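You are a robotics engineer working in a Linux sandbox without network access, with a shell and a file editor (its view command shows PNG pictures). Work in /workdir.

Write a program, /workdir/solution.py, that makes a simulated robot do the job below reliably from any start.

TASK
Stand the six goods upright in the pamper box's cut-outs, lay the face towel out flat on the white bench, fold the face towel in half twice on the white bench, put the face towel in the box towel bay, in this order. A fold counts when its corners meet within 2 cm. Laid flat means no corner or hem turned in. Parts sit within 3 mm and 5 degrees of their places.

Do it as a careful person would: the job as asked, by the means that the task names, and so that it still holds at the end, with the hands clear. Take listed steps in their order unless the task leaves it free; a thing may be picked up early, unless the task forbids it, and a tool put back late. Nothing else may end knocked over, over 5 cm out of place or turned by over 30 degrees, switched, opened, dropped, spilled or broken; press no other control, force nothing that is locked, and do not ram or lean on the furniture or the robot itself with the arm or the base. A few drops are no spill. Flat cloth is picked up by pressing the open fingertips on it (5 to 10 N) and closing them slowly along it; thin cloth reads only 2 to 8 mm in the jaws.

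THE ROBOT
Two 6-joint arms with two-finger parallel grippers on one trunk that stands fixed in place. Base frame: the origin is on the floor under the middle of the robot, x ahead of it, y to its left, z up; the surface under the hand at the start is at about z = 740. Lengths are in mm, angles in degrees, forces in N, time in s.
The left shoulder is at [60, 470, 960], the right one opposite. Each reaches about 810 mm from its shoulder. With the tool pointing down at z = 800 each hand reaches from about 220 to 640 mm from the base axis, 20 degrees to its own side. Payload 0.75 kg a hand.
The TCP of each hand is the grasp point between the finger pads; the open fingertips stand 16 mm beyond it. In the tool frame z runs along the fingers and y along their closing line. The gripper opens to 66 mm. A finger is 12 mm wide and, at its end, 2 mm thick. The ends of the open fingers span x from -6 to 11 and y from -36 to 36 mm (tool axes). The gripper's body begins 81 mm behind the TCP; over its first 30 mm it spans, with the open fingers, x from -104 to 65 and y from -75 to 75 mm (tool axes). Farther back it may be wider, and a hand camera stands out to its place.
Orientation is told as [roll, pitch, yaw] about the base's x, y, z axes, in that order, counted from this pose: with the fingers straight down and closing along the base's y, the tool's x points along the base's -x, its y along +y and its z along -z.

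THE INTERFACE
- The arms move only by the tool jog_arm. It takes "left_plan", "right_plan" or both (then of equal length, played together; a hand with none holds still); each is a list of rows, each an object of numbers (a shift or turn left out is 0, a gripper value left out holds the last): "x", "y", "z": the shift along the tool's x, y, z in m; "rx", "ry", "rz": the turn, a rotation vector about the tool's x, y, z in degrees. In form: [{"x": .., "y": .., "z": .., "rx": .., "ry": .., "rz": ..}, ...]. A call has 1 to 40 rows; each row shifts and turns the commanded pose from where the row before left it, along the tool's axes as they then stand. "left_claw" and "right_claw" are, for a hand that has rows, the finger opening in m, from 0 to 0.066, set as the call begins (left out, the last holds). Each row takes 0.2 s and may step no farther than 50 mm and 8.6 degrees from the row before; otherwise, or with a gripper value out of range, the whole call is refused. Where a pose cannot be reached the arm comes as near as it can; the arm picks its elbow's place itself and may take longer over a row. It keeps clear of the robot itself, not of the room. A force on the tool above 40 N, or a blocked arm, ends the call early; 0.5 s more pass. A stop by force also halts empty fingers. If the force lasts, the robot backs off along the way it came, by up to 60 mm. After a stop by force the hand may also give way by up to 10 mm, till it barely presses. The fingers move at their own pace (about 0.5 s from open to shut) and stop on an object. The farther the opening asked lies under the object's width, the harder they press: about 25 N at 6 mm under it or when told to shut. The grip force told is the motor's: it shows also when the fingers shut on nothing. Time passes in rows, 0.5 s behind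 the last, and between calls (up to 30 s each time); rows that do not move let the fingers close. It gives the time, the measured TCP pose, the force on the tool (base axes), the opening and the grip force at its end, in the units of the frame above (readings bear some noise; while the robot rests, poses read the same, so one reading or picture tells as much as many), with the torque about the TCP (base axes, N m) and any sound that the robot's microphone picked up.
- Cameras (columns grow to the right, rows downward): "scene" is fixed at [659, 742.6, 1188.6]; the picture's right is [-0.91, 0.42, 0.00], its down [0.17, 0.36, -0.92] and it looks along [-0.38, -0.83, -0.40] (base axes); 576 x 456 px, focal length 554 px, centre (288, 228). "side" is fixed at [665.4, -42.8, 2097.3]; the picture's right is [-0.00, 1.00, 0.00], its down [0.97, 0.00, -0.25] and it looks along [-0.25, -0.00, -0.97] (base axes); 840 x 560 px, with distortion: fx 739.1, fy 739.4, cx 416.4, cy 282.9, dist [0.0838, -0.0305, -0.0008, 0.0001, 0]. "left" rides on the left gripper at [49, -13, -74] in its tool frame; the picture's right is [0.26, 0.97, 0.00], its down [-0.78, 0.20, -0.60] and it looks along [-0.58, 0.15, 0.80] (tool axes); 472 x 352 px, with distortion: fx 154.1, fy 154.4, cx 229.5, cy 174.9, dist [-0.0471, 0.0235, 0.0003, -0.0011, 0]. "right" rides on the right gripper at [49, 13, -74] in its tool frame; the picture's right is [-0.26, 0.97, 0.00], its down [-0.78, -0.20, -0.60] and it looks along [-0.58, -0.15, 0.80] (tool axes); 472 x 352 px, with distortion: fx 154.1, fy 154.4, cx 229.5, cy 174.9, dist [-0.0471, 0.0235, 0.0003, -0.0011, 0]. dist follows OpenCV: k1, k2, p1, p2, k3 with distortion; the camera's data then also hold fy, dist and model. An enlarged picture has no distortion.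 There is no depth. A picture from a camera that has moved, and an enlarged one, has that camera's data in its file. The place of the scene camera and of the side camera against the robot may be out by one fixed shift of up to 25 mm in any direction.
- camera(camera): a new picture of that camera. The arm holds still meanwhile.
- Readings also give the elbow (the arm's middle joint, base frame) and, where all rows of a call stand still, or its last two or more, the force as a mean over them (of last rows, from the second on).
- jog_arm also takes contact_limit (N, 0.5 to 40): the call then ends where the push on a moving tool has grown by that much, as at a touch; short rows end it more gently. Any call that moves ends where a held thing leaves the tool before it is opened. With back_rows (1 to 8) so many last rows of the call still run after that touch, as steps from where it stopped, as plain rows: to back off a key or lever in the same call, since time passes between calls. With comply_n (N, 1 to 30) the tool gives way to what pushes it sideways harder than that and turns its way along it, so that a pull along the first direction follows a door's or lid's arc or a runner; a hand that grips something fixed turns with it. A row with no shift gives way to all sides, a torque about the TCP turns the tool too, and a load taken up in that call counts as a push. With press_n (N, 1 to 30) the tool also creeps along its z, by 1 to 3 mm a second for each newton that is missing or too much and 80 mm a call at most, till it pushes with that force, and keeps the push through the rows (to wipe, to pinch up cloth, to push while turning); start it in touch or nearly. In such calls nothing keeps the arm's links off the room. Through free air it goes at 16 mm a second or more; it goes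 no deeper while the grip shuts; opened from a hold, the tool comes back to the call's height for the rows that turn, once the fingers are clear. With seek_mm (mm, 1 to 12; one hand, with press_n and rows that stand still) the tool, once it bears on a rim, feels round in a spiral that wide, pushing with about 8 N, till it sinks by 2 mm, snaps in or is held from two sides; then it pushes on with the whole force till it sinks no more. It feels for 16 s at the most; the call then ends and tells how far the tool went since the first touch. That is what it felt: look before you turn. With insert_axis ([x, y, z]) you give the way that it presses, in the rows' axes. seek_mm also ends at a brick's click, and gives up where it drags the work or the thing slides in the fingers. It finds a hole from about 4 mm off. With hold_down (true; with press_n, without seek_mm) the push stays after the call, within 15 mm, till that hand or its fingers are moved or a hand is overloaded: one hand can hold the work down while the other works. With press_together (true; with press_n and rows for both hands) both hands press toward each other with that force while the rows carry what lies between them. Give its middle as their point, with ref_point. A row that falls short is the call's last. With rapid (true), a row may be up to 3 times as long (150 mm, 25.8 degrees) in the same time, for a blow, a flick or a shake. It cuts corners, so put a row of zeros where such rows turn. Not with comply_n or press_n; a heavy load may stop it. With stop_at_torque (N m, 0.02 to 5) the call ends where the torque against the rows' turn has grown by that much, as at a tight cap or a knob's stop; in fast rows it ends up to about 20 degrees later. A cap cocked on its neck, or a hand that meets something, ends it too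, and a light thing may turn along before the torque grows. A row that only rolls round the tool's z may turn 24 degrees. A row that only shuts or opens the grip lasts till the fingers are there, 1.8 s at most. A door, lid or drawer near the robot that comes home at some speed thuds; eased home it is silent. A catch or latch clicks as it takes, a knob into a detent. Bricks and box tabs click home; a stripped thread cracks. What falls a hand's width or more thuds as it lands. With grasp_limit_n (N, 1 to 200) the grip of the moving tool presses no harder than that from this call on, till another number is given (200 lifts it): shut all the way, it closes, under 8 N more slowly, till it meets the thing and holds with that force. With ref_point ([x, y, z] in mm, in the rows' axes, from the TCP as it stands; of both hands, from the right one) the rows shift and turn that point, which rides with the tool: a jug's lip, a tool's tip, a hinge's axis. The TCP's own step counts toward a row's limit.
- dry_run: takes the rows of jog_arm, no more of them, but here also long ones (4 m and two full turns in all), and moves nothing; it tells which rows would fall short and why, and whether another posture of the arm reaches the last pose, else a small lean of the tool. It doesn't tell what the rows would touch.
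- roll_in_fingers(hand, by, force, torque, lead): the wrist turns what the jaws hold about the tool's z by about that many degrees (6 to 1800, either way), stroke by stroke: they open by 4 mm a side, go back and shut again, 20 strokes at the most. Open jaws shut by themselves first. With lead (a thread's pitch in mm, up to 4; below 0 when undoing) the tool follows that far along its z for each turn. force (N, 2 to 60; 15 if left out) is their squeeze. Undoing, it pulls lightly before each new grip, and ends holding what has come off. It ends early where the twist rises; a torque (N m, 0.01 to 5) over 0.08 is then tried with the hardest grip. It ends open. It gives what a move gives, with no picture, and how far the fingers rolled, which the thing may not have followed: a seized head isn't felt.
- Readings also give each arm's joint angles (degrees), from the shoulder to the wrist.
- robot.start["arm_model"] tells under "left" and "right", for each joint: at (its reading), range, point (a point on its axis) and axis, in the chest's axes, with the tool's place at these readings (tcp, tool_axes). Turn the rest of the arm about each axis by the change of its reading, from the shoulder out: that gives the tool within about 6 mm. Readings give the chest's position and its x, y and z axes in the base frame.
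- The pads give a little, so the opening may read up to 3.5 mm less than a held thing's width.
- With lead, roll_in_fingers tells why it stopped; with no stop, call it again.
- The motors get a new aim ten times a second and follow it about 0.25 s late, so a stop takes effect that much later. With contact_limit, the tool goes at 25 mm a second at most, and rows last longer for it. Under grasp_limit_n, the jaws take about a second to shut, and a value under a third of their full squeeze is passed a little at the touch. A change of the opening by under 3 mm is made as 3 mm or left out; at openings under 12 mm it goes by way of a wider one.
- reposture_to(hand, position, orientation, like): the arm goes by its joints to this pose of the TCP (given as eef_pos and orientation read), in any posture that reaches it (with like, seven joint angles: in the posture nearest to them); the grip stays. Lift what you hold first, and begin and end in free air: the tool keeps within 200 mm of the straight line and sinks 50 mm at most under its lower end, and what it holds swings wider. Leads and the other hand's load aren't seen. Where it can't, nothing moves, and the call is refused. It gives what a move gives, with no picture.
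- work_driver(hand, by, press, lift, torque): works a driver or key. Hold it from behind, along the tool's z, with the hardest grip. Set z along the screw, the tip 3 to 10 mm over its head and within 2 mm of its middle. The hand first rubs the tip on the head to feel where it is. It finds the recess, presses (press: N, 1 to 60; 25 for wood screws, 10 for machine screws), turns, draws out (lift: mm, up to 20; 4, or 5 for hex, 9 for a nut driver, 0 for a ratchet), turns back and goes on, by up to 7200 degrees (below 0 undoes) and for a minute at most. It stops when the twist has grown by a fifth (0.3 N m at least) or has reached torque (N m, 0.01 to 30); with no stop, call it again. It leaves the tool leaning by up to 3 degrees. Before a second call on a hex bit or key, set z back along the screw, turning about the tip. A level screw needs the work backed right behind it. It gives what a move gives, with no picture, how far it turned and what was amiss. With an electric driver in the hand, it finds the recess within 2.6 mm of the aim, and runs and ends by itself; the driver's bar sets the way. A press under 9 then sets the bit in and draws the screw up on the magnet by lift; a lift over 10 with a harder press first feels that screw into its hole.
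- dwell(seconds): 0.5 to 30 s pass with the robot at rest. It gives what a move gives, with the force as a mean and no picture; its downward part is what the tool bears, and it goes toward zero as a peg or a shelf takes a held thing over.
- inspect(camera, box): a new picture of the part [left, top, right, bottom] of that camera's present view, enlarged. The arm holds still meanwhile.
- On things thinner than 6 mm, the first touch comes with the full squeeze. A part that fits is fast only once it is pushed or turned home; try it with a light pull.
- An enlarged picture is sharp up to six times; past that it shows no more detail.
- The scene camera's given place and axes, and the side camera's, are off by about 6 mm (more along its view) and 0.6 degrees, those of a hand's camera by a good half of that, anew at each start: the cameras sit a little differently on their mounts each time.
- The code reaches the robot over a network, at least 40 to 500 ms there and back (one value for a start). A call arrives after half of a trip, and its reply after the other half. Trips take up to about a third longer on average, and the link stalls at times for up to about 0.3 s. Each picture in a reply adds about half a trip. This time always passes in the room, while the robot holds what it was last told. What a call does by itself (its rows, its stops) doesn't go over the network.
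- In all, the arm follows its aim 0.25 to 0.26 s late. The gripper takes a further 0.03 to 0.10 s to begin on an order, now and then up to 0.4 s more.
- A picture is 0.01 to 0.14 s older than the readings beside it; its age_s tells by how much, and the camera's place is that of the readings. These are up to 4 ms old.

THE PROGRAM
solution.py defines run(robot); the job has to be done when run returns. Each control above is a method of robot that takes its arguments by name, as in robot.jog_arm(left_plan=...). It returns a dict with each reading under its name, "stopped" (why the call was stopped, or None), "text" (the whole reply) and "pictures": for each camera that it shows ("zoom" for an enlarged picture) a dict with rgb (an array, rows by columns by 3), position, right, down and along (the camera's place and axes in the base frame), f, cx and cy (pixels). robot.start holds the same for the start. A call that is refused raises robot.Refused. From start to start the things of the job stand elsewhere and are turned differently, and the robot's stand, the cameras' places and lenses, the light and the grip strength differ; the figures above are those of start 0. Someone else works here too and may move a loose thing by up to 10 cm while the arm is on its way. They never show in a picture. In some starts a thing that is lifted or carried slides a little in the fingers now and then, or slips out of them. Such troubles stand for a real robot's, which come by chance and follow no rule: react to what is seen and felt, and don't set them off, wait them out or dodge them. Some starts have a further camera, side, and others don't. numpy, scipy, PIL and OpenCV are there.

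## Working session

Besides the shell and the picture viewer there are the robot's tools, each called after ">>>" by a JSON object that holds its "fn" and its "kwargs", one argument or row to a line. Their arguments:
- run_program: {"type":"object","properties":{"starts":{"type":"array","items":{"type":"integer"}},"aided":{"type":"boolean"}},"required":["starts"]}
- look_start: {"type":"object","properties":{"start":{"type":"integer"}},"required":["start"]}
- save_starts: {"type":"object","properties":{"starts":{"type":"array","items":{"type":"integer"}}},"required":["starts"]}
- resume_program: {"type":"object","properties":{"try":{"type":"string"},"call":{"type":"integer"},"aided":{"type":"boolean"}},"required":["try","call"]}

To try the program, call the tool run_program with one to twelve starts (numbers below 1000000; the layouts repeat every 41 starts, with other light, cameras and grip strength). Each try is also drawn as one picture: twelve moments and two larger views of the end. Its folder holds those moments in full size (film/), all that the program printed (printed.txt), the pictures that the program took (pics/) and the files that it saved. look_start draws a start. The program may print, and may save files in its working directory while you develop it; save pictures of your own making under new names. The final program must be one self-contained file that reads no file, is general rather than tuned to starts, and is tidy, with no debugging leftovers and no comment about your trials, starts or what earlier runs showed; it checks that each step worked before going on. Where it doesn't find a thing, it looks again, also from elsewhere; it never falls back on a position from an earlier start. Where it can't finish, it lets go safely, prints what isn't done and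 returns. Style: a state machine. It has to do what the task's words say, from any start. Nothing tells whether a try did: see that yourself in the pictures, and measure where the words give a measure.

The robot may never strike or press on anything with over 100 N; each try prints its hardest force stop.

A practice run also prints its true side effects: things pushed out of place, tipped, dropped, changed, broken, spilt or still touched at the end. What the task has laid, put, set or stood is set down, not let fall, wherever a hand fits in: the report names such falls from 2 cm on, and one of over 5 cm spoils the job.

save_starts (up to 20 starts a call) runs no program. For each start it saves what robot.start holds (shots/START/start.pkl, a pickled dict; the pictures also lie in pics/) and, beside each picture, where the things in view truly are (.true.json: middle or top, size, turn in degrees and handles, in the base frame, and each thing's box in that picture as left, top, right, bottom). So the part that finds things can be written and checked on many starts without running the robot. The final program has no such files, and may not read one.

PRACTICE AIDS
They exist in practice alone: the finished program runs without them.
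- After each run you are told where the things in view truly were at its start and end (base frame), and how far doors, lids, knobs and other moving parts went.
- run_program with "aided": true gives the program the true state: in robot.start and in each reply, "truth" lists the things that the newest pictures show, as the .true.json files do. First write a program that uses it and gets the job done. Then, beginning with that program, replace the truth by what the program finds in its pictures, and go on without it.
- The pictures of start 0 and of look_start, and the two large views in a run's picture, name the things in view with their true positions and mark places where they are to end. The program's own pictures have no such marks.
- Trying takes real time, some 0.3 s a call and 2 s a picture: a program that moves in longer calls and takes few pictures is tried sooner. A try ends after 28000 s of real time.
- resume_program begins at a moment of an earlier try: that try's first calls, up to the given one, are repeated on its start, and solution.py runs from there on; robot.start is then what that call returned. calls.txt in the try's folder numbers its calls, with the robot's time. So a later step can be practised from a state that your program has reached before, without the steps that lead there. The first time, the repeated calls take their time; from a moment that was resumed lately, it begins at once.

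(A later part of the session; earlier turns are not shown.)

View /workdir/dbg/a.png

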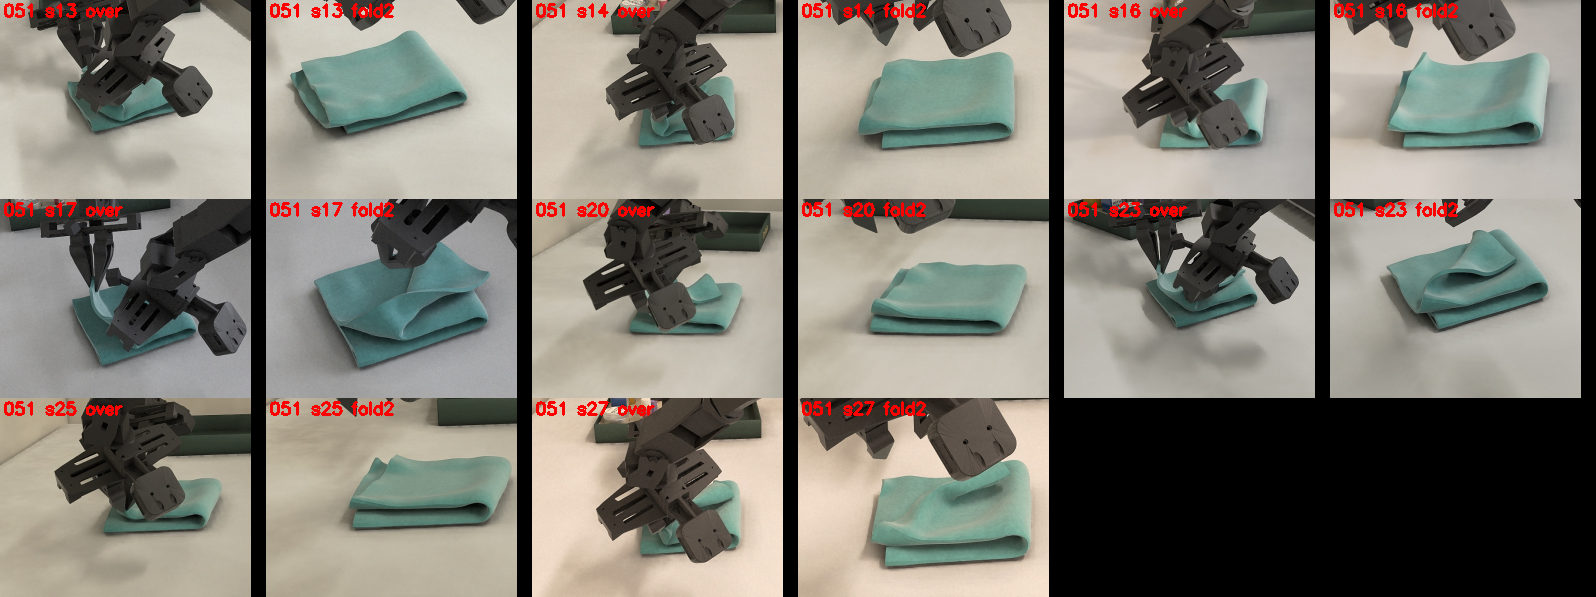

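```bash
cd /workdir && wc -l src/*.py exp/*.py && cat src/80_towel.py src/90_job.py
```

```text
     9 src/00_head.py
   275 src/10_arm.py
   180 src/20_shapes.py
   130 src/30_view.py
   184 src/40_find.py
   101 src/45_cloth.py
    99 src/50_rig.py
   151 src/60_plan.py
   352 src/70_goods.py
   373 src/80_towel.py
    49 src/90_job.py
    83 exp/core0.py
    19 exp/e1.py
    21 exp/e2.py
    28 exp/e3.py
    18 exp/e4.py
    56 exp/e5.py
    23 exp/e6.py
    16 exp/e7.py
    11 exp/g1.py
    98 exp/hook.py
    12 exp/log.py
     1 exp/p.py
     6 exp/r.py
    17 exp/t1.py
    19 exp/t2.py
    19 exp/t3.py
    14 exp/t4.py
    47 exp/tw.py
  2411 total
# ------------------------------------------------------------------ the towel

MIDLINE = 20.0


def hanging(arm, x, z, half, way, least=0):
    """The pose in which a hand holds its end of a hem that runs from left to right and is to go this way along x."""
    return arm.reaching([x, MIDLINE + arm.side * half, z], -arm.side * (90 + 45 * way), least)


def laying_way(tips):
    """Which way along x to lay the towel down so that it keeps its upper face up."""
    return 1 if np.cross(tips[1].place - tips[0].place, toward(tips[0].inward) + toward(tips[1].inward))[2] < 0 else -1


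def pair_routes(arms, tips):
    """Each hand's poses from rest to a pinch across its tip and on to hanging, or None if they can't be gone."""
    options, way = [], laying_way(tips)
    for arm, tip, other in zip(arms, tips, tips[::-1]):
        spot, routes = tip.place + 20 * toward(tip.inward) + UP * 2, []
        for lean in (0, 10, -10, 20):
            T = tips_at(spot, tip.inward, lean, tip.inward)
            beside = shifted(T, 50 * unit(tip.place - other.place) + UP * 110)
            if spot[0] > 255 and min(arm.ease(T), arm.ease(shifted(T, UP * 110))) > 1:
                lifted = hanging(arm, 450, 1080, 120, way, 20 * (way < 0))
                routes.append((lean ** 2 / 15, [resting(arm), beside, shifted(T, UP * 110), T, shifted(T, UP * 90), lifted]))
        options.append(routes)
    for left, right in sorted(product(*options), key=lambda pair: pair[0][0] + pair[1][0]):
        routes = dict(zip(arms, (left[1], right[1])))
        if room_along(routes) > 8:
            return routes
    return None


def backed_off(T):
    """The poses by which the open fingers leave the cloth."""
    return [shifted(T @ pose([0, 0, -30]), UP * rise) for rise in (0, 70)]


def fold_pose(arm, corners, folds, lean, share):
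    """A hand's pose on the arc from its near corner to the far one, where the fingers lean back toward the fold."""
    near, far = corners[[3, 2] if arm.side > 0 else [0, 1]]
    ahead = unit(corners[1] + corners[2] - corners[0] - corners[3])
    left = np.cross(UP, ahead)
    bite, short, inside, rise = PAR["fold"][folds][arm.name]
    start = near + bite * (ahead - left * arm.side) + UP * 2
    end = far - short * ahead - inside * arm.side * left + UP * rise
    place = start + (end - start) * (1 - np.cos(np.pi * share)) / 2 + UP * 75 * np.sin(np.pi * share)
    facing = heading(ahead) + arm.side * (70 * share - 125)
    slant = (22 * share + folds * (15 - 7 * share)) * toward(facing) + share * lean * toward(facing - 90 * arm.side)
    return tips_at(place, facing + 180 * folds, np.linalg.norm(slant), heading(slant))


def peeking(arm, corners, folds):
    """The pose at the top of the arc from which a hand sees its far corner past the fingers."""
    ahead, place = heading(corners[1] - corners[0]), apply(fold_pose(arm, corners, folds, 0, 0.5), FINGERTIPS)
    return tips_at(place, ahead + arm.side * (107 if folds else -100), 20, ahead - 68 * arm.side)


def stow_route(arm, box):
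    """How to lay the folded towel, which hangs by a corner, along a diagonal of the bay: (worth, side, poses)."""
    middle, options = apply(box, BAY_MIDDLE), []
    goods = [(good, box @ good.seat) for good in GOODS]
    for way, side, lean in product(yaw_of(box) + np.array([45, 135]), (-90, 90), (40, 32, 24, 16)):
        course = [(55, 235, 0), (50, 170, 0), (5, 135, 0.3), (-42, 80, 0.75), (-PAR["end3"], PAR["rise3"] + lean / 2, 1)]
        route = [tips_at(middle + along * toward(way) + UP * rise, way + side, lean * share, way) for along, rise, share in course]
        twirl = np.ptp([arm.joints(T)[5] for T in route])
        ease = min(120 - twirl, *map(arm.ease, route + backed_off(route[-1])))
        points = apply(route[-1], hand_points(PAR['open3']))
        room = min(clearance(points, [(BOX, box), *goods]) * 3, points[:, 0].min() - 205)
        options.append((min(ease, room, 4) * 10 + lean + min(ease, 15) / 2 - side / 45, side, route))
    return max(options, key=first)


class Folding:
    """The states that lay the towel out, fold it and put it away. Each gives the next state."""

    def views_of(self, points, count, height):
        """Look at the points from so many places, with one hand after the other."""
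        plans, views = vantages(self.rig.arms, points, count, height), []
        for arm in sorted(self.rig.arms, key=lambda arm: arm.side * arm.goal[1, 3]):
            for T in sorted((T for chosen, T in plans if chosen is arm), key=lambda T: arm.joints(T)[5]):
                self.rest(*[other for other in self.rig.arms if other is not arm])
                self.rig.travel({arm: T}, HIGH - 40, 40, {arm: 66})
                views.append(self.rig.look(arm, points))
        return views

    def see_towel(self, count):
        """Find the towel, first where it was last; keeps its outline and gives so many close views of it."""
        for place in [self.towel_place, *([x, y, BENCH] for y in (400, 100, -200) for x in (380, 600))]:
            place = np.array(place, float)
            wide = level(Chart(place[:2] - 200, place[:2] + 201, 50).spots.reshape(-1, 2), BENCH)
            try:
                rough = Outline(self.views_of(wide, 1, 1040), place, 420)
            except Trouble:
                continue
            if rough.area > 5000:
                break
        else:
            raise Trouble("the towel is not to be seen")
        views = []
        for more in (count, 2, 2):
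            rim = rough.points[::20]
            views += self.views_of(np.vstack([rim + 25 * unit(rim - rough.middle), (rim + rough.middle)[::3] / 2]), more, 960)
            rough = self.outline = Outline(views, rough.middle, 280)
            self.towel_place = rough.middle
            log("towel", rough.middle, rough.area / SIDE ** 2, rough.sure.mean(), len(views))
            if rough.sure.mean() > 0.97:
                return views
        raise Trouble("the towel's outline is not to be seen all round")

    def see_corner(self, arm, corners, k, z=BENCH + 3):
        """Where the towel's edges meet near one of its expected corners, in a new view from where the hand is."""
        corner = corners[k]
        ways = [unit(corners[other % 4] - corner) for other in (k - 1, k + 1)]
        view = self.rig.look(arm, corner + level(oblong(150, 150), 0))
        outline = Outline([view], corner, 100, z)
        found = crossing(*[outline.line(corner + 15 * way, corner + 65 * way, 24) for way in ways])
        log("corner", arm.name, k, found, found - corner)
        return found

    def lower(self, holds, opening, press=0.3):
        """Set the open fingertips down at {arm: pose}."""
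        rig = self.rig
        rig.travel({arm: shifted(T, UP * 50) for arm, T in holds.items()}, BENCH + 110, claws=dict.fromkeys(holds, opening))
        rig.move({arm: [shifted(T, UP * 16)] for arm, T in holds.items()}, 10)
        for arm in holds:
            arm.learn(0.7)
        rig.move({arm: [T] for arm, T in holds.items()}, 6, press=press)
        log("down", *[(arm.name, _fmt(arm.tips - apply(T, FINGERTIPS)), _fmt(arm.force)) for arm, T in holds.items()])
        if any(np.linalg.norm(arm.tips - apply(T, FINGERTIPS)) > 25 for arm, T in holds.items()):
            raise Trouble("the fingers did not get down to the towel")

    def pinch(self, holds, opening, press=0.3):
        """Pinch up the cloth at {arm: pose}."""
        self.lower(holds, opening, press)
        self.rig.grip(dict.fromkeys(holds, 0))
        log("pinched", [(arm.opening, arm.squeeze) for arm in holds], _tw())
        self.check_hold(holds)

    def check_hold(self, arms):
        if any(arm.opening < 1.5 for arm in arms):
            raise Trouble("the fingers have no hold of the towel")

    def let_go(self, arms, opening=66):
        self.way_down = None
        self.rig.grip(dict.fromkeys(arms, opening))
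        self.rig.move({arm: backed_off(arm.goal) for arm in arms}, 14)

    def inspect_towel(self):
        """See how the towel lies and go on from there."""
        self.look_again = self.inspect_towel
        self.looks += 1
        if self.looks > PAR["looks"]:
            raise GiveUp("the towel would not lie as it should")
        self.views = self.see_towel(2 if self.folds else 4)
        if self.folds == 2 and self.misshape(146, 146) < 30:
            return self.bring_quarter
        self.folds = min(self.folds, 1)
        if self.folds == 1 and self.misshape(SIDE, 146) < 25:
            return self.bring_half
        self.folds, self.open_side = 0, 0.0
        return self.bring_flat if self.misshape(SIDE, SIDE) < 40 else self.choose_tips

    def misshape(self, length, width):
        """How far the outline is from an oblong; keeps its corners, the open side running from corner 1 to corner 2."""
        try:
            corners = self.outline.corners()
        except Trouble:
            return np.inf
        sides = (corners + np.roll(corners, -1, 0)) / 2 - corners.mean(0)
        self.corners = corners = np.roll(corners, 1 - np.argmax(unit(sides) @ toward(self.open_side) - np.linalg.norm(sides, axis=1) / 100), 0)
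        self.sides = np.linalg.norm(corners - np.roll(corners, -1, 0), axis=1)
        gaps = np.linalg.norm(self.outline.points - corners[:, None], axis=2).min(1)
        log("shape", self.sides, gaps, self.outline.area / length / width, corners[:, :2], _tw())
        if gaps.max() > (30 if self.folds else 14) or self.outline.area < 0.85 * length * width:
            return np.inf
        self.open_side = heading(corners[2] - corners[1]) - 90
        return abs(self.sides - [width, length, width, length]).max()

    def choose_tips(self):
        """Choose the two tips that are most likely neighbouring corners, and bring them within reach of both hands."""
        arms, middle = self.rig.arms, self.outline.middle
        tips = sorted(find_tips(self.views, middle), key=lambda tip: -tip.merit)[:5]
        tips += [bulge for bulge in self.outline.bulges() if all(np.linalg.norm(bulge.place - tip.place) > 25 for tip in tips)]
        log("tips", *[_fmt([*tip.place[:2], tip.inward, tip.merit]) for tip in tips], _tw())

        def worth(pair):
            tried = sum(np.linalg.norm(tip.place - place) < 20 for tip in pair for place in self.pinched)
            near = (pair[0].place + pair[1].place)[0] / 2
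            return sum(np.log(tip.merit) + np.linalg.norm(tip.place - middle) / 250 for tip in pair) - near / 600 - tried / 2

        pairs = [(a, b) for a, b in permutations(tips, 2) if 120 < np.linalg.norm(a.place - b.place) < SIDE + 30 and a.place[1] > b.place[1] - 40]
        for pair in sorted(pairs, key=worth, reverse=True)[:8]:
            self.routes, self.way = pair_routes(arms, pair), laying_way(pair)
            log("pair", pair[0].place, pair[1].place, bool(self.routes))
            if self.routes:
                self.pinched += [tip.place for tip in pair]
                return self.spread
            between, nearest = (pair[0].place + pair[1].place) / 2, self.outline.points[:, 0].min()
            shifts = [[x, y - between[1], 0] for x in range(-240, 161, 20) for y in range(-60, 161, 20)]
            for shift in sorted(np.array(shifts), key=np.linalg.norm):
                if nearest + shift[0] > min(nearest, max(self.front - 80, 210)) - 1 and all(
                        pair_routes(arms, [tip.moved(pose(shift + slip)) for tip in pair]) for slip in ([8, 8, 0], [8, -8, 0], [-8, 0, 0])):
                    self.drag(shift + 12 * unit(shift))
                    return self.inspect_towel
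        self.drag(np.array([max(self.front + 130, 420), MIDLINE, BENCH]) - middle, 60, 0)
        return self.inspect_towel

    def drag(self, shift, angle=0.0, lead=0.7):
        """Press the open fingertips on the towel, toward its leading side, and slide and turn it as far as one hand can."""
        rig, middle = self.rig, self.outline.middle
        ahead = self.outline.points - middle
        spot = middle + lead * ahead[np.argmax(ahead @ unit(shift) - 2 * abs(np.cross(unit(shift), ahead)[:, 2]))]
        spot[0] = max(spot[0], 262)
        motion = [upright(middle + share * shift, share * angle) @ pose(-middle) for share in np.linspace(0, 1, 7)]
        plans = []
        for arm, facing, lean in product(rig.arms, range(-180, 180, 30), (0, 15, 30)):
            poses = [T @ tips_at(spot, facing, lean, facing) for T in motion]
            fine = np.minimum.accumulate([arm.ease(T) > 1 and T[0, 3] > 255 for T in poses]).sum()
            awkward = abs(wrap(facing + angle / 2 - arm.bearing(spot))) / 500 + arm.distance(spot) / 2000 + lean / 100
            plans.append((fine - awkward, arm, poses[:fine]))
        _, arm, poses = max(plans, key=first)
        if len(poses) < 2:
            raise Trouble("the towel is out of reach")
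        self.rest(*[other for other in rig.arms if other is not arm])
        self.lower({arm: shifted(poses[0], UP * 42)}, 66, 0.5)
        while arm.goal[2, 3] - arm.now[2, 3] > 1 and apply(arm.goal, FINGERTIPS)[2] > BENCH + 2:
            rig.shift(arm, -UP * 5, 5, press=0.5)
        height = UP * (arm.tips[2] - BENCH)
        rig.move({arm: [shifted(T, height) for T in poses[1:]]}, 15, press=0.4)
        log("dragged", arm.name, len(poses), height[2], arm.tips, arm.force)
        rig.shift(arm, UP * 80, 14)
        self.towel_place = apply(motion[len(poses) - 1], middle)
        self.open_side += yaw_of(motion[len(poses) - 1])

    def spread(self):
        """Lift the towel by two tips, draw it taut between them and lay it down, trailing it over the bench."""
        rig, way = self.rig, self.way
        self.rest()
        rig.move({arm: route[1:3] for arm, route in self.routes.items()}, claws=dict.fromkeys(rig.arms, 50))
        self.pinch({arm: route[3] for arm, route in self.routes.items()}, 50)
        near = max(self.front + 5, 275)
        begin, end = (665, near + 30) if way < 0 else (255, near + SIDE + 5)
        course = [(0, 1025), (0.11, 998), (0.29, 940), (0.58, 845), (0.87, 767), (1, 752)]
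        self.towel_place, self.pinched, self.ironed = np.array([near + SIDE / 2, MIDLINE, BENCH]), [], 0
        self.way_down = {arm: [hanging(arm, 450, z, 120, way) for z in (950, 790)] for arm in rig.arms}
        rig.move({arm: route[4:5] for arm, route in self.routes.items()}, 15)
        rig.move({arm: route[5:] for arm, route in self.routes.items()}, 20)
        for half in range(120, 181, 6):
            rig.move({arm: [hanging(arm, begin, 1050, half, way)] for arm in rig.arms}, 20)
            log("hang", half, rig.left.tips - rig.right.tips, [arm.opening for arm in rig.arms], _tw())
            if 2 * half - (rig.left.tips - rig.right.tips)[1] > 11:
                break
        rig.move({arm: [hanging(arm, begin + share * (end - begin), z, half, way) for share, z in course] for arm in rig.arms}, 20)
        log("lying", way, rig.left.tips, rig.right.tips)
        self.let_go(rig.arms)
        log("laid", _snap("laid"))
        return self.inspect_towel

    def can_fold(self, corners):
        """Whether both hands reach these corners; keeps how far they can lean back at the far ones."""
        near = corners[:, 0].min() - max(self.front, 258)
        for self.lean in (32, 24, 16, 8)[:2 + 2 * (near < 22)]:
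            if all(arm.ease(fold_pose(arm, corners, self.folds, self.lean, share)) > 1 for arm in self.rig.arms for share in (0, 0.5, 1)):
                return near > -6
        return False

    def way_to_folding(self):
        return np.array([max(self.front, 258) + 10 - self.corners[:, 0].min(), MIDLINE - self.corners[:, 1].mean(), 0])

    def bring_flat(self):
        """Draw the last waves out of the towel, and bring it to where both hands can fold it."""
        flat = self.sides.min() > SIDE - 14 and self.outline.area > 0.95 * SIDE ** 2
        if flat and self.can_fold(self.corners):
            return self.fold
        self.ironed += 1
        if abs(self.open_side) > 15 or self.ironed > 3:
            return self.choose_tips
        shift = self.way_to_folding()
        if not flat:
            way = toward(self.open_side + 90 * (self.sides.argmin() % 2))
            shift = way * (SIDE + 8 - self.sides.min()) * (1 if shift @ way > 12 else -1)
        self.drag(shift)
        return self.inspect_towel

    def bring_half(self):
        """Turn the halved towel's open side to the right, and bring it to where both hands can fold it."""
        angle, corners = wrap(-90 - self.open_side), np.roll(self.corners, -1, 0)
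        if abs(angle) > 10:
            self.drag(np.array([max(self.front, 258) + 165, MIDLINE, BENCH]) - corners.mean(0), angle, 0)
        elif self.can_fold(corners):
            self.corners = corners
            return self.fold
        else:
            self.drag(self.way_to_folding(), angle / 2, 0.4)
        return self.inspect_towel

    def fold(self):
        """Carry the two near corners over to the far ones."""
        rig, corners, edges = self.rig, self.corners.copy(), BENCH + 3 + 4 * self.folds
        ahead = heading(corners[1] - corners[0])

        def arc(*tenths):
            return {arm: [fold_pose(arm, corners, self.folds, self.lean, k / 10) for k in tenths] for arm in rig.arms}

        self.rest()
        rig.move({arm: [shifted(T, [0, 120 * arm.side, 180]), shifted(T, UP * 90)] for arm, (T,) in arc(0).items()}, claws=dict.fromkeys(rig.arms, 66))
        corners[[3, 0]] = [self.see_corner(arm, self.corners, k, edges) for arm, k in zip(rig.arms, (3, 0))]
        log("before", self.folds, _err(toward(ahead - 90)))
        self.pinch({arm: T for arm, (T,) in arc(0).items()}, 50 + 6 * self.folds)
        log("bite", *[_fmt((arm.tips - corners[k]) @ about(2, ahead)[:3, :2]) for arm, k in zip(rig.arms, (3, 0))])
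        self.way_down = arc(4, 2, 0)
        rig.move({arm: [*route, peeking(arm, corners, self.folds)] for arm, route in arc(1, 2, 3).items()}, 20)
        self.check_hold(rig.arms)
        corners[[2, 1]] = [self.see_corner(arm, self.corners, k, edges) for arm, k in zip(rig.arms, (2, 1))]
        rig.move(arc(7, 8, 9, 10), 14)
        log("over", *[_fmt((arm.tips - corners[k]) @ about(2, ahead)[:3, :3]) for arm, k in zip(rig.arms, (2, 1))], _snap("over"))
        self.check_hold(rig.arms)
        self.folds += 1
        self.open_side, self.towel_place = ahead, corners.mean(0) + toward(ahead) * SIDE / 4
        self.let_go(rig.arms, PAR["open1"])
        log(f"fold{self.folds}", self.lean, _snap(f"fold{self.folds}"), _err(toward(ahead)))
        return self.inspect_towel

    def bring_quarter(self):
        """Bring the folded towel to where the right hand can lift it by its open corner."""
        shift = np.array([max(self.front + 105, 380), -60, BENCH]) - self.corners.mean(0)
        angle = wrap(-45 - self.open_side)
        if np.linalg.norm(shift) < 40 and abs(angle) < 20:
            return self.stow
        self.drag(shift, angle, 0)
        return self.inspect_towel

    def stow(self):
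        """Lift the folded towel by its open corner and lay it into the bay along a diagonal."""
        rig, arm = self.rig, self.rig.right
        self.rest(rig.left)
        rig.travel({arm: self.view_of(arm, self.box[:3, 3], 1000)}, HIGH, claws={arm: 66})
        if self.see_box(rig.look(arm)) is None:
            raise Trouble("the box is not where it was")
        _, side, route = stow_route(arm, self.box)
        inward = heading(self.corners[3] - self.corners[1])
        rig.travel({arm: tips_at(self.corners[1] + 10 * toward(inward) + UP * 100, inward + side, 14, inward)}, HIGH, 40)
        spot = self.see_corner(arm, self.corners, 1, BENCH + 9) + PAR["in3"] * toward(inward) + UP * PAR["z3"]
        log("before stow", _err(toward(inward)))

        def held(along, rise, lean):
            return tips_at(spot + along * toward(inward) + UP * rise, inward + side, lean, inward)

        self.pinch({arm: held(0, 0, PAR["lean3"])}, 66, 0.6)
        self.way_down = {arm: [held(70, 160, 0), held(40, 90, 14), held(0, 15, 35)]}
        rig.move({arm: [held(50, 100, 14), held(70, 230, 0)]}, 15)
        self.check_hold([arm])
        log("route", side, min(map(arm.ease, route)), 180 - lean_of(route[-1]), _tw())
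        rig.move({arm: route[:1]}, 25)
        self.check_hold([arm])
        self.way_down = None
        rig.move({arm: route[1:]}, 12)
        log("released", _tw())
        self.let_go([arm], PAR["open3"])
        self.rest(arm)
        log("stowed", _snap("stowed"), _err(at_height(route[0][:3, 3] - route[-1][:3, 3], 0)))
        return self.inspect_bay

    def inspect_bay(self):
        self.views_of(apply(self.box, level(oblong(190, 190), 0) + BAY_MIDDLE), 3, 960)
        return self.return_box

    def return_box(self):
        self.slide_box(self.home)
        self.rest()
        return None
# ------------------------------------------------------------------ the job


class Job(Packing, Folding):
    """The state machine: each state does one step, checks it and gives the next state."""

    def __init__(self, robot):
        self.rig = Rig(robot)
        self.look_again, self.troubles = self.calibrate, 0
        self.box = self.home = self.held = self.way_down = None
        self.loose, self.seated, self.restood = {}, [], set()
        self.towel_place, self.open_side = np.array([400.0, 280.0, BENCH]), 0.0
        self.looks = self.ironed = self.folds = 0
        self.pinched = []

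    def work(self, state):
        while state:
            log("==", state.__name__, _state(self, state))
            try:
                state = state()
            except (Trouble, self.rig.robot.Refused) as trouble:
                log("TROUBLE", trouble)
                self.troubles += 1
                if self.troubles > PAR['troubles']:
                    raise GiveUp(str(trouble))
                state = self.recover

    def recover(self):
        """Set down what the hands still hold, lift them clear and look again."""
        rig = self.rig
        way, self.way_down = self.way_down, None
        if way:
            rig.move(way, 15)
        if self.held is not None and rig.right.opening > self.grasp.width - 8:
            return self.put_back
        self.held = None
        rig.grip({arm: min(66, arm.opening + 30) for arm in rig.arms})
        rig.move({arm: [shifted(arm.goal, UP * max(0, 900 - arm.goal[2, 3]))] for arm in rig.arms}, 14)
        rig.resync(*rig.arms)
        return self.look_again


def run(robot):
    job = Job(robot)
    log("start", _begin(job))
    try:
        job.work(job.calibrate)
    except GiveUp as reason:
        print(f"Not done: {reason}.")
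```

```bash
cd /workdir && cat exp/hook.py && ls runs | tail -30
```

```text
import pickle as _pk, io as _io, os as _os
TRUTH={}
class Spy:
    def __init__(s,r): s.r=r;s.start=r.start;s.Refused=r.Refused;s.eat(r.start);_CLK[0]=0
    def eat(s,reply):
        _CLK[0]+=1;_CLK[1]=reply.get('clock',_CLK[1])
        for t in reply.get('truth') or []: TRUTH[t['name'].split()[-1]]=t
        if reply.get('stopped'): log('STOPPED',reply['stopped'])
        with open('replies.txt','a') as f: f.write(f"--{_CLK[0]} "+str(reply.get('text',''))[:1500]+'\n')
        return reply
    def __getattr__(s,n): return lambda **k: s.eat(getattr(s.r,n)(**k))
_init=Rig.__init__
Rig.__init__=lambda self,robot:_init(self,Spy(robot))
_look=Rig.look
def _look2(self,arm,*a,**k):
    v=_look(self,arm,*a,**k)
    with open('views.pkl','ab') as f: _pk.dump(dict(call=_CLK[0],name=arm.name,reading=v.reading,opening=v.opening,offsets=arm.offsets,camera=arm.camera,lens=v.lens.__dict__,png=cv2.imencode('.png',v.rgb)[1],towel=TRUTH.get('towel')),f)
    return v
Rig.look=_look2
_KINDS=('Job','Rig','Arm','Lens','Grasp','View','Outline','Tip','Chart')
def _pack(o):
    if isinstance(o,Good): return ('#good',o.name)
    if isinstance(o,Spy): return None
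    if type(o).__name__=='Arm': return ('#arm',o.name)
    if type(o).__name__ in _KINDS: return ('#obj',type(o).__name__,_pack(o.__dict__))
    if isinstance(o,dict): return ('#dict',[(_pack(k),_pack(v)) for k,v in o.items()])
    if isinstance(o,(list,set,tuple)): return ('#'+type(o).__name__,[_pack(v) for v in o])
    if callable(o): return ('#method',o.__name__)
    return o
def _unpack(o,arms):
    if not isinstance(o,tuple): return o
    k=o[0]
    if k=='#good': return [g for g in GOODS if g.name==o[1]][0]
    if k=='#arm': return arms[o[1]]
    if k=='#method': return ('#m',o[1])
    if k=='#obj':
        x=object.__new__(globals()[o[1]]);x.__dict__.update(_unpack(o[2],arms));return x
    if k=='#dict': return {_unpack(a,arms):_unpack(b,arms) for a,b in o[1]}
    return {'#list':list,'#set':set,'#tuple':tuple}[k](_unpack(v,arms) for v in o[1])
def save_state(job,name):
    with open('states.pkl','ab') as f: _pk.dump((_CLK[0],name,{a.name:_pack(a.__dict__) for a in job.rig.arms},_pack(job)),f)
def load_state(robot,run,call):
    with open(f'/workdir/runs/{run}/states.pkl','rb') as f:
        found=None
        while True:
            try: s=_pk.load(f)
            except EOFError: break
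            if s[0]==call and found is None: found=s
    arms={n:object.__new__(Arm) for n in found[2]}
    for n,a in arms.items(): a.__dict__.update(_unpack(found[2][n],arms))
    job=_unpack(found[3],arms)
    for k,v in list(job.__dict__.items()):
        if isinstance(v,tuple) and v[:1]==('#m',): setattr(job,k,getattr(job,v[1]))
    if robot is not None: job.rig.robot=Spy(robot);_CLK[0]=call
    return job,found[1]
PAR=dict(looks=18,troubles=6,fold=[dict(left=(9,27,3,19),right=(9,24,19,19)),dict(left=(13,31,15,30),right=(14,31,15,30))],open1=34,in3=25,z3=9,lean3=14,end3=70,rise3=11,open3=28)
_JOB=[None];_SN={};SNAP=[('scene',)]
def _tw():
    t=TRUTH.get('towel')
    return f"| T {_fmt(t['own_corners']).replace('.0','')} open {t.get('lies_open')} top {t.get('top_z')}" if t else ''
def _err(way):
    t=TRUTH.get('towel')
    if not t: return ''
    c=np.array(t['own_corners']);way=unit(way);d=np.linalg.norm((c[:,None]-c)[...,:2],axis=2);M=np.array([way,np.cross(UP,way)]).T
    if d.max()>150:
        out=[]
        for i in range(4):
            j=np.argsort(d[i])[1]
            if (c[i,2],i)<(c[j,2],j): out.append(((c[i]@M)[1],_fmt((c[j]-c[i])@M)))
        return 'ERR(right,left) '+' '.join(o[1] for o in sorted(out))
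    o=np.argsort(c[:,2]);return f'SPREAD {d.max():.1f} '+' '.join(f'{k}:{_fmt(((c[k]-c[o[0]])@M).round())}' for k in o)+f' z {c[o,2]-740}'
def _snap(tag):
    job=_JOB[0];rig=job.rig;t=TRUTH.get('towel')
    for c in SNAP[0]:
        if (c,) not in _SN:
            try: _SN[(c,)]=rig.robot.start['pictures'][c] if c in rig.robot.start.get('pictures',{}) else rig.robot.camera(camera=c)['pictures'][c]
            except Exception: _SN[(c,)]=None
        p=_SN[(c,)]
        if p is None: continue
        at,size={'hang':([620,25,930],190),'hang3':(rig.right.tips-UP*90,130),'stowed':(apply(job.box,BAY_MIDDLE),130),'laid':(job.towel_place,180),'fold1':(job.towel_place,150),'over':(job.towel_place+[70,0,20],150)}.get(tag,(job.towel_place,110))
        L=Lens(p);px=L.project(apply(inverse(told_pose(p)),np.array(at,float)+[[x*size,y*size,z] for x in(-1,1) for y in(-1,1) for z in((-size,size) if 'hang' in tag else (0,40))]))
        box=[int(v) for v in (*np.clip(px.min(0),0,L.size-40),*np.clip(px.max(0),40,L.size))]
        try: z=rig.robot.inspect(camera=c,box=box)['pictures']['zoom']
        except Exception as e: log('nosnap',e);continue
        _SN['n']=_SN.get('n',0)+1;cv2.imwrite(f"s{_SN['n']:02}_{tag}.jpg",np.asarray(z['rgb'])[:,:,::-1])
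    return _tw()

class _Until(BaseException): pass
UNTIL=None;CAP=850;_N=[0]
def _begin(job): _JOB[0]=job;return ''
def _state(job,state):
    v=job.__dict__.pop('views',None)
    save_state(job,state.__name__)
    if v is not None: job.views=v
    _N[0]+=1
    if _N[0]>1 and state.__name__==UNTIL: raise _Until()
    if _CLK[1]>CAP and job.folds==0: raise GiveUp('time cap')
    return ''
049_start4
049_start5
049_start6
049_start7
049_start8
049_start9
050_start0
050_start1
050_start10
050_start11
050_start2
050_start3
050_start4
050_start5
050_start6
050_start7
050_start8
050_start9
051_start13
051_start14
051_start16
051_start17
051_start18
051_start20
051_start21
051_start23
051_start24
051_start25
051_start27
051_start28
```

```bash
cd /workdir && for r in runs/051_*; do echo "### $r"; grep -E "before|bite|pinched|over|fold[12]|stowed|corner " $r/log.txt | grep -v "== " | sed 's/| T .*open/| open/' | cut -c1-230 | tail -n 22 | grep -E "before|bite|over|fold[12]|stowed|pinched"; done
```

```text
### runs/051_start13
269   455 before 0 ERR(right,left) [6.04 287.94] [11.12 293.87] [292.86 -12.11]
273   461 pinched [[3.1 32.7] [3.4 33.3]] | open 0.98 top 755.0
273   461 bite [7.54 -13.63] [8.1 12.08]
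278   467 over [-27.78 -6.05 19.72] [-25.35 19.27 19.15] | open 0.49 top 779.0
281   471 fold1 24 | open 0.5 top 757.0 ERR(right,left) [7.14 9.9] [-4.99 1.07]
334   594 before 1 ERR(right,left) [6.87 9.43] [-4.89 1.44]
338   605 pinched [[6.2 33.4] [4.3 9.3]] | open 0.5 top 766.0
338   605 bite [15.21 -19.49] [13.74 22.35]
343   611 over [-35.57 -21.74 30.93] [-33.82 20.1 31.51] | open 0.24 top 794.0
346   620 fold2 16 | open 0.28 top 772.0 SPREAD 31.4 3:[0.0 0.0] 0:[1.0 5.0] 1:[28.0 14.0] 2:[15.0 13.0] z [ 3. 12. 13. 22.]
376   684 before stow SPREAD 30.4 3:[0.0 0.0] 0:[2.0 -4.0] 1:[-11.0 -28.0] 2:[-2.0 -18.0] z [ 3. 12. 13. 22.]
380   690 pinched [[8.4 30.5]] | open 0.25 top 783.0
387   710 stowed | open 0.28 top 789.0 SPREAD 90.0 3:[0.0 0.0] 1:[-57.0 -70.0] 0:[-36.0 -48.0] 2:[-51.0 -64.0] z [ 7. 10. 11. 16.]
### runs/051_start14
370   716 before 0 ERR(right,left) [6.51 295.94] [-3.51 295.09] [-288.03 0.38]
374   723 pinched [[2.8 33.2] [3.8 32.4]] | open 0.98 top 759.0
374   723 bite [9.77 -12.85] [6.59 11.89]
379   730 over [-26.38 -3.23 19.9] [-25.21 18.24 17.59] | open 0.51 top 772.0
382   735 fold1 24 | open 0.52 top 761.0 ERR(right,left) [-2.91 6.04] [-2.03 -1.97]
435   872 before 1 ERR(right,left) [-3.11 5.6] [-1.49 -2.79]
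439   883 pinched [[6.5 24.3] [3.6 11.9]] | open 0.49 top 772.0
439   883 bite [15.59 -19.01] [11.26 21.38]
444   890 over [-37.07 -21.75 32.47] [-36.72 22.71 30.74] | open 0.24 top 799.0
447   899 fold2 8 | open 0.28 top 769.0 SPREAD 22.4 1:[0.0 0.0] 3:[-20.0 -1.0] 0:[-22.0 -0.0] 2:[-18.0 -5.0] z [ 3.  3.  9. 21.]
477   966 before stow SPREAD 22.0 1:[0.0 0.0] 3:[12.0 15.0] 0:[15.0 16.0] 2:[9.0 17.0] z [ 3.  3.  9. 21.]
481   972 pinched [[7.8 30.4]] | open 0.25 top 781.0
488   993 stowed | open 0.26 top 779.0 SPREAD 21.9 3:[0.0 0.0] 0:[-5.0 -2.0] 1:[-13.0 -18.0] 2:[-10.0 4.0] z [ 7. 12. 18. 20.]
### runs/051_start16
362   768 before 0 ERR(right,left) [3.43 295.31] [10.39 296.56] [-290.46 7.61]
366   776 pinched [[2.7 25.5] [3.8 25.7]] | open 0.99 top 755.0
366   776 bite [9.06 -11.35] [9.65 12.65]
371   784 over [-28.09 -2.34 21.09] [-23.69 22.17 18.55] | open 0.5 top 771.0
374   789 fold1 24 | open 0.51 top 759.0 ERR(right,left) [4.57 12.17] [-3.03 0.89]
421   898 before 1 ERR(right,left) [4.61 11.48] [-2.83 1.4]
425   906 pinched [[7.3 20.7] [6.2 20.1]] | open 0.49 top 770.0
425   906 bite [15.65 -19.67] [13.02 23.95]
430   914 over [-39.03 -21.06 30.28] [-36.76 25.21 29.95] | open 0.24 top 793.0
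433   919 fold2 16 | open 0.27 top 782.0 SPREAD 27.7 3:[0.0 0.0] 0:[2.0 4.0] 1:[20.0 3.0] 2:[-6.0 13.0] z [ 3.  8. 14. 42.]
465  1013 before stow SPREAD 28.0 3:[0.0 0.0] 0:[1.0 -4.0] 1:[-11.0 -17.0] 2:[13.0 -3.0] z [ 3.  8. 14. 42.]
469  1021 pinched [[8.5 24.3]] | open 0.25 top 784.0
476  1042 stowed | open 0.25 top 781.0 SPREAD 18.2 3:[0.0 0.0] 0:[-9.0 -4.0] 1:[-14.0 -12.0] 2:[-7.0 2.0] z [ 7. 11. 18. 30.]
### runs/051_start17
231   406 before 0 ERR(right,left) [1.46 286.08] [296.08 -1.26] [295.27 -11.28]
235   413 pinched [[3.2 33.0] [3.8 33.1]] | open 1.0 top 757.0
235   413 bite [9.33 -12.14] [9.07 12.36]
240   419 over [-30.27 -8.4 18.73] [-26.29 22.67 18.04] | open 0.5 top 777.0
243   423 fold1 24 | open 0.51 top 761.0 ERR(right,left) [5.79 11.11] [-5.08 3.9]
293   535 before 1 ERR(right,left) [5.34 9.35] [-4.54 3.66]
297   541 pinched [[4.3 32.4] [2.6 33.2]] | open 0.49 top 770.0
297   541 bite [12.98 -19.5] [13.41 23.88]
302   548 over [-33.42 -19.35 30.76] [-32.91 19.68 31.67] | open 0.27 top 799.0
305   552 fold2 8 | open 0.28 top 793.0 ERR(right,left) [4.65 4.4]
337   633 before stow ERR(right,left) [-0.15 -5.0]
341   639 pinched [[7.2 24.6]] | open 0.25 top 788.0
348   662 stowed | open 0.27 top 800.0 ERR(right,left) [-5.43 -7.25]
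### runs/051_start18
 62    99 hover [-3.52 -0.23 -2.17 -0.02 0.55 0.38]
 63   100 hover [-1.93 -2.23 -0.16 -0.27 -0.07 -0.47]
 91   148 hover [-1.41 -2.89 -0.52 -0.2 0.32 0.04]
 92   150 hover [-1.21 -3.04 -0.23 -0.09 -0.08 -0.35]
110   173 hover [0.15 2.05 -1.87 0.06 0.14 0.06]
111   174 hover [-0.47 2.0 -1.22 -0.01 0.01 0.27]
129   199 hover [0.53 1.98 1.0 0.51 -0.02 0.11]
130   201 hover [0.01 -0.97 -0.63 -0.29 -0.01 -0.16]
148   225 hover [-0.08 1.11 -0.02 0.35 0.13 -0.17]
149   226 hover [0.23 -0.79 -0.02 -0.31 -0.14 0.08]
167   251 hover [-1.66 1.28 0.2 0.32 0.23 0.02]
168   252 hover [-0.74 0.12 -0.56 -0.03 0.14 -0.13]
223   360 pinched [[4.2 22.2] [7.7 8.6]] | open 0.22 top 799.0
303   539 pinched [[0.0 16.4] [4.3 21.2]] | open 0.7 top 767.0
326   602 pinched [[2.2 22.4] [8.4 21.4]] | open 0.69 top 768.0
385   740 pinched [[3.7 21.7] [4.4 21.8]] | open 0.75 top 776.0
### runs/051_start20
300   553 before 0 ERR(right,left) [-1.42 290.0]
304   560 pinched [[3.4 31.9] [3.8 32.1]] | open 0.99 top 756.0
304   560 bite [8.77 -13.3] [6.68 12.34]
309   568 over [-28.57 -6.29 17.97] [-26.99 23.22 18.75] | open 0.51 top 773.0
312   572 fold1 24 | open 0.52 top 760.0 ERR(right,left) [0.98 11.0] [-8.01 4.99]
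364   692 before 1 ERR(right,left) [-0.03 11.05] [-7.7 3.69]
368   699 pinched [[4.2 32.3] [2.7 32.0]] | open 0.5 top 765.0
368   699 bite [16.44 -17.83] [15.73 18.88]
373   707 over [-33.65 -18.45 29.1] [-33.02 16.1 28.69] | open 0.26 top 789.0
376   711 fold2 16 | open 0.27 top 774.0 SPREAD 22.8 3:[0.0 0.0] 0:[5.0 6.0] 1:[7.0 5.0] 2:[-15.0 -2.0] z [ 3. 11. 17. 22.]
407   785 before stow SPREAD 23.3 3:[0.0 0.0] 0:[3.0 -7.0] 1:[1.0 -8.0] 2:[11.0 13.0] z [ 3. 11. 17. 22.]
411   792 pinched [[9.5 32.1]] | open 0.24 top 777.0
418   817 stowed | open 0.27 top 774.0 SPREAD 22.4 3:[0.0 0.0] 0:[2.0 -21.0] 1:[1.0 -17.0] 2:[9.0 1.0] z [ 7. 15. 24. 27.]
### runs/051_start21
 53   102 hover [0.5 3.13 -0.37 0.05 -0.11 -0.01]
 54   103 hover [-0.13 2.02 0.28 -0.13 -0.02 0.13]
 72   132 hover [-0.69 2.74 0.26 0.3 0.07 0.35]
 73   133 hover [-1.75 1.48 -1.03 0.02 0.11 0.16]
 91   166 hover [-0.33 0.61 -0.44 0.33 -0.17 0.15]
 92   167 hover [-1.75 -0.15 -0.17 -0.23 0.26 -0.23]
110   196 hover [1.37 0.39 1.44 0.28 -0.3 -0.17]
111   197 hover [-1.01 -0.2 -1.57 -0.08 0.2 -0.15]
129   228 hover [-1.47 -1.34 -1.07 -0.09 0.3 -0.22]
130   229 hover [0.02 0.09 -0.83 0.21 0.03 -0.01]
148   260 hover [-1.19 2.76 -2.12 0.23 0.31 0.2]
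149   261 hover [-0.24 0.98 0.67 0.07 -0.1 0.19]
### runs/051_start23
294   519 before 0 ERR(right,left) [-5.11 296.09] [-284.94 6.75]
298   526 pinched [[2.3 33.1] [3.5 33.5]] | open 0.97 top 758.0
298   526 bite [9.76 -14.32] [10.23 12.46]
303   533 over [-27.64 -6.35 18.21] [-24.46 21.36 17.84] | open 0.51 top 773.0
306   537 fold1 24 | open 0.52 top 759.0 ERR(right,left) [10.2 14.87] [-4.85 11.06]
353   636 before 1 ERR(right,left) [10.49 14.0] [-5.94 10.67]
357   646 pinched [[7.4 7.2] [4.7 5.5]] | open 0.5 top 769.0
357   646 bite [17.46 -18.83] [14.91 21.95]
362   653 over [-32.1 -17.81 31.82] [-30.74 15.7 29.21] | open 0.24 top 790.0
365   657 fold2 8 | open 0.26 top 787.0 ERR(right,left) [11.56 4.84] [6.66 -3.7]
394   726 before stow ERR(right,left) [-7.09 -3.84] [-3.28 -11.93]
398   736 pinched [[8.6 10.5]] | open 0.25 top 784.0
405   755 stowed | open 0.27 top 803.0 ERR(right,left) [-9.03 -7.44] [-8.64 -11.55]
### runs/051_start24
 62   103 hover [-0.91 2.91 -1.34 0.05 0.29 0.19]
 63   104 hover [-0.17 2.02 -0.04 -0.12 -0.14 0.31]
 81   126 hover [0.52 2.63 -0.27 0.2 0.23 0.17]
 82   127 hover [-0.23 0.96 0.66 -0.05 -0.19 0.31]
101   154 hover [-0.15 -1.29 -0.74 -0.03 -0.04 0.22]
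102   155 hover [0.43 -1.07 0.11 -0.04 -0.08 0.05]
109   163 hover [-0.25 1.16 -0.42 -0.08 0.15 -0.07]
110   164 hover [0.55 1.24 -1.8 0.06 -0.01 0.19]
117   172 hover [-1.28 -0.19 0.27 -0.04 0.15 -0.16]
118   173 hover [-0.06 0.94 -1.07 0.47 0.05 -0.16]
161   236 hover [-0.04 1.44 0.66 0.37 -0.03 0.14]
162   237 hover [-0.14 -0.3 0.16 -0.09 0.06 -0.01]
180   262 hover [-2.46 -0.41 -0.61 -0.11 0.3 -0.21]
181   263 hover [-0.78 -0.53 0.1 -0.14 0.05 0.24]
199   288 hover [-2.61 1.37 0.11 -0.02 0.55 -0.12]
200   289 hover [0.3 1.07 0.71 -0.0 0.03 -0.07]
254   393 pinched [[4.1 23.4] [10.2 22.0]] | open 0.26 top 795.0
310   526 pinched [[4.1 22.9] [8.2 22.7]] | open 0.58 top 766.0
360   661 pinched [[7.5 21.9] [9.2 22.1]] | open 0.36 top 788.0
413   779 pinched [[4.1 23.3] [4.8 6.5]] | open 0.69 top 764.0
### runs/051_start25
257   499 before 0 ERR(right,left) [298.3 6.86] [-292.53 -3.43]
261   507 pinched [[3.2 33.2] [2.9 29.8]] | open 0.99 top 761.0
261   507 bite [9.06 -11.55] [7.79 12.05]
266   514 over [-28.13 -4.89 17.99] [-26.36 20.42 18.03] | open 0.51 top 775.0
269   518 fold1 24 | open 0.52 top 757.0 ERR(right,left) [6.18 11.48] [-4.5 6.69]
337   670 before 1 ERR(right,left) [6.13 11.47] [-4.5 5.46]
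341   681 pinched [[7.6 4.7] [3.6 33.5]] | open 0.5 top 762.0
341   681 bite [16.45 -18.78] [14.71 20.18]
346   689 over [-30.33 -15.92 27.71] [-30.91 15.05 30.68] | open 0.26 top 789.0
349   698 fold2 16 | open 0.28 top 771.0 SPREAD 25.1 3:[0.0 0.0] 0:[6.0 3.0] 2:[-17.0 -6.0] 1:[4.0 2.0] z [ 3.  9. 29. 30.]
380   777 before stow SPREAD 25.3 3:[0.0 0.0] 0:[-2.0 -6.0] 2:[6.0 18.0] 1:[-1.0 -3.0] z [ 3.  9. 28. 30.]
384   783 pinched [[9.0 33.1]] | open 0.25 top 782.0
391   804 stowed | open 0.27 top 787.0 SPREAD 40.5 3:[0.0 0.0] 0:[-14.0 -5.0] 1:[-20.0 10.0] 2:[-1.0 34.0] z [13. 21. 32. 47.]
### runs/051_start27
325   653 before 0 ERR(right,left) [5.1 286.98] [-291.01 -1.88]
329   660 pinched [[3.6 27.0] [3.9 26.5]] | open 0.99 top 757.0
329   660 bite [7.22 -14.0] [8.21 11.44]
334   668 over [-28.68 -5.67 20.95] [-27.31 21.11 18.35] | open 0.52 top 772.0
337   673 fold1 24 | open 0.52 top 759.0 ERR(right,left) [6.04 9.98] [-6.98 6.03]
384   778 before 1 ERR(right,left) [5.03 10.57] [-6.49 5.65]
388   784 pinched [[4.8 27.3] [3.7 26.8]] | open 0.49 top 765.0
388   784 bite [14.95 -22.87] [11.53 24.09]
393   792 over [-32.38 -20.1 30.78] [-36.17 17.96 29.98] | open 0.25 top 790.0
396   797 fold2 16 | open 0.27 top 794.0 SPREAD 115.3 3:[0.0 0.0] 0:[5.0 6.0] 1:[19.0 8.0] 2:[-95.0 27.0] z [ 4. 11. 19. 46.]
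426   871 before stow SPREAD 111.1 3:[0.0 0.0] 0:[0.0 -7.0] 1:[-8.0 -19.0] 2:[80.0 48.0] z [ 4. 11. 19. 36.]
430   882 pinched [[7.8 13.0]] | open 0.25 top 798.0
437   902 stowed | open 0.29 top 798.0 ERR(right,left) [-7.36 -3.72] [-7.11 -10.12]
### runs/051_start28
```

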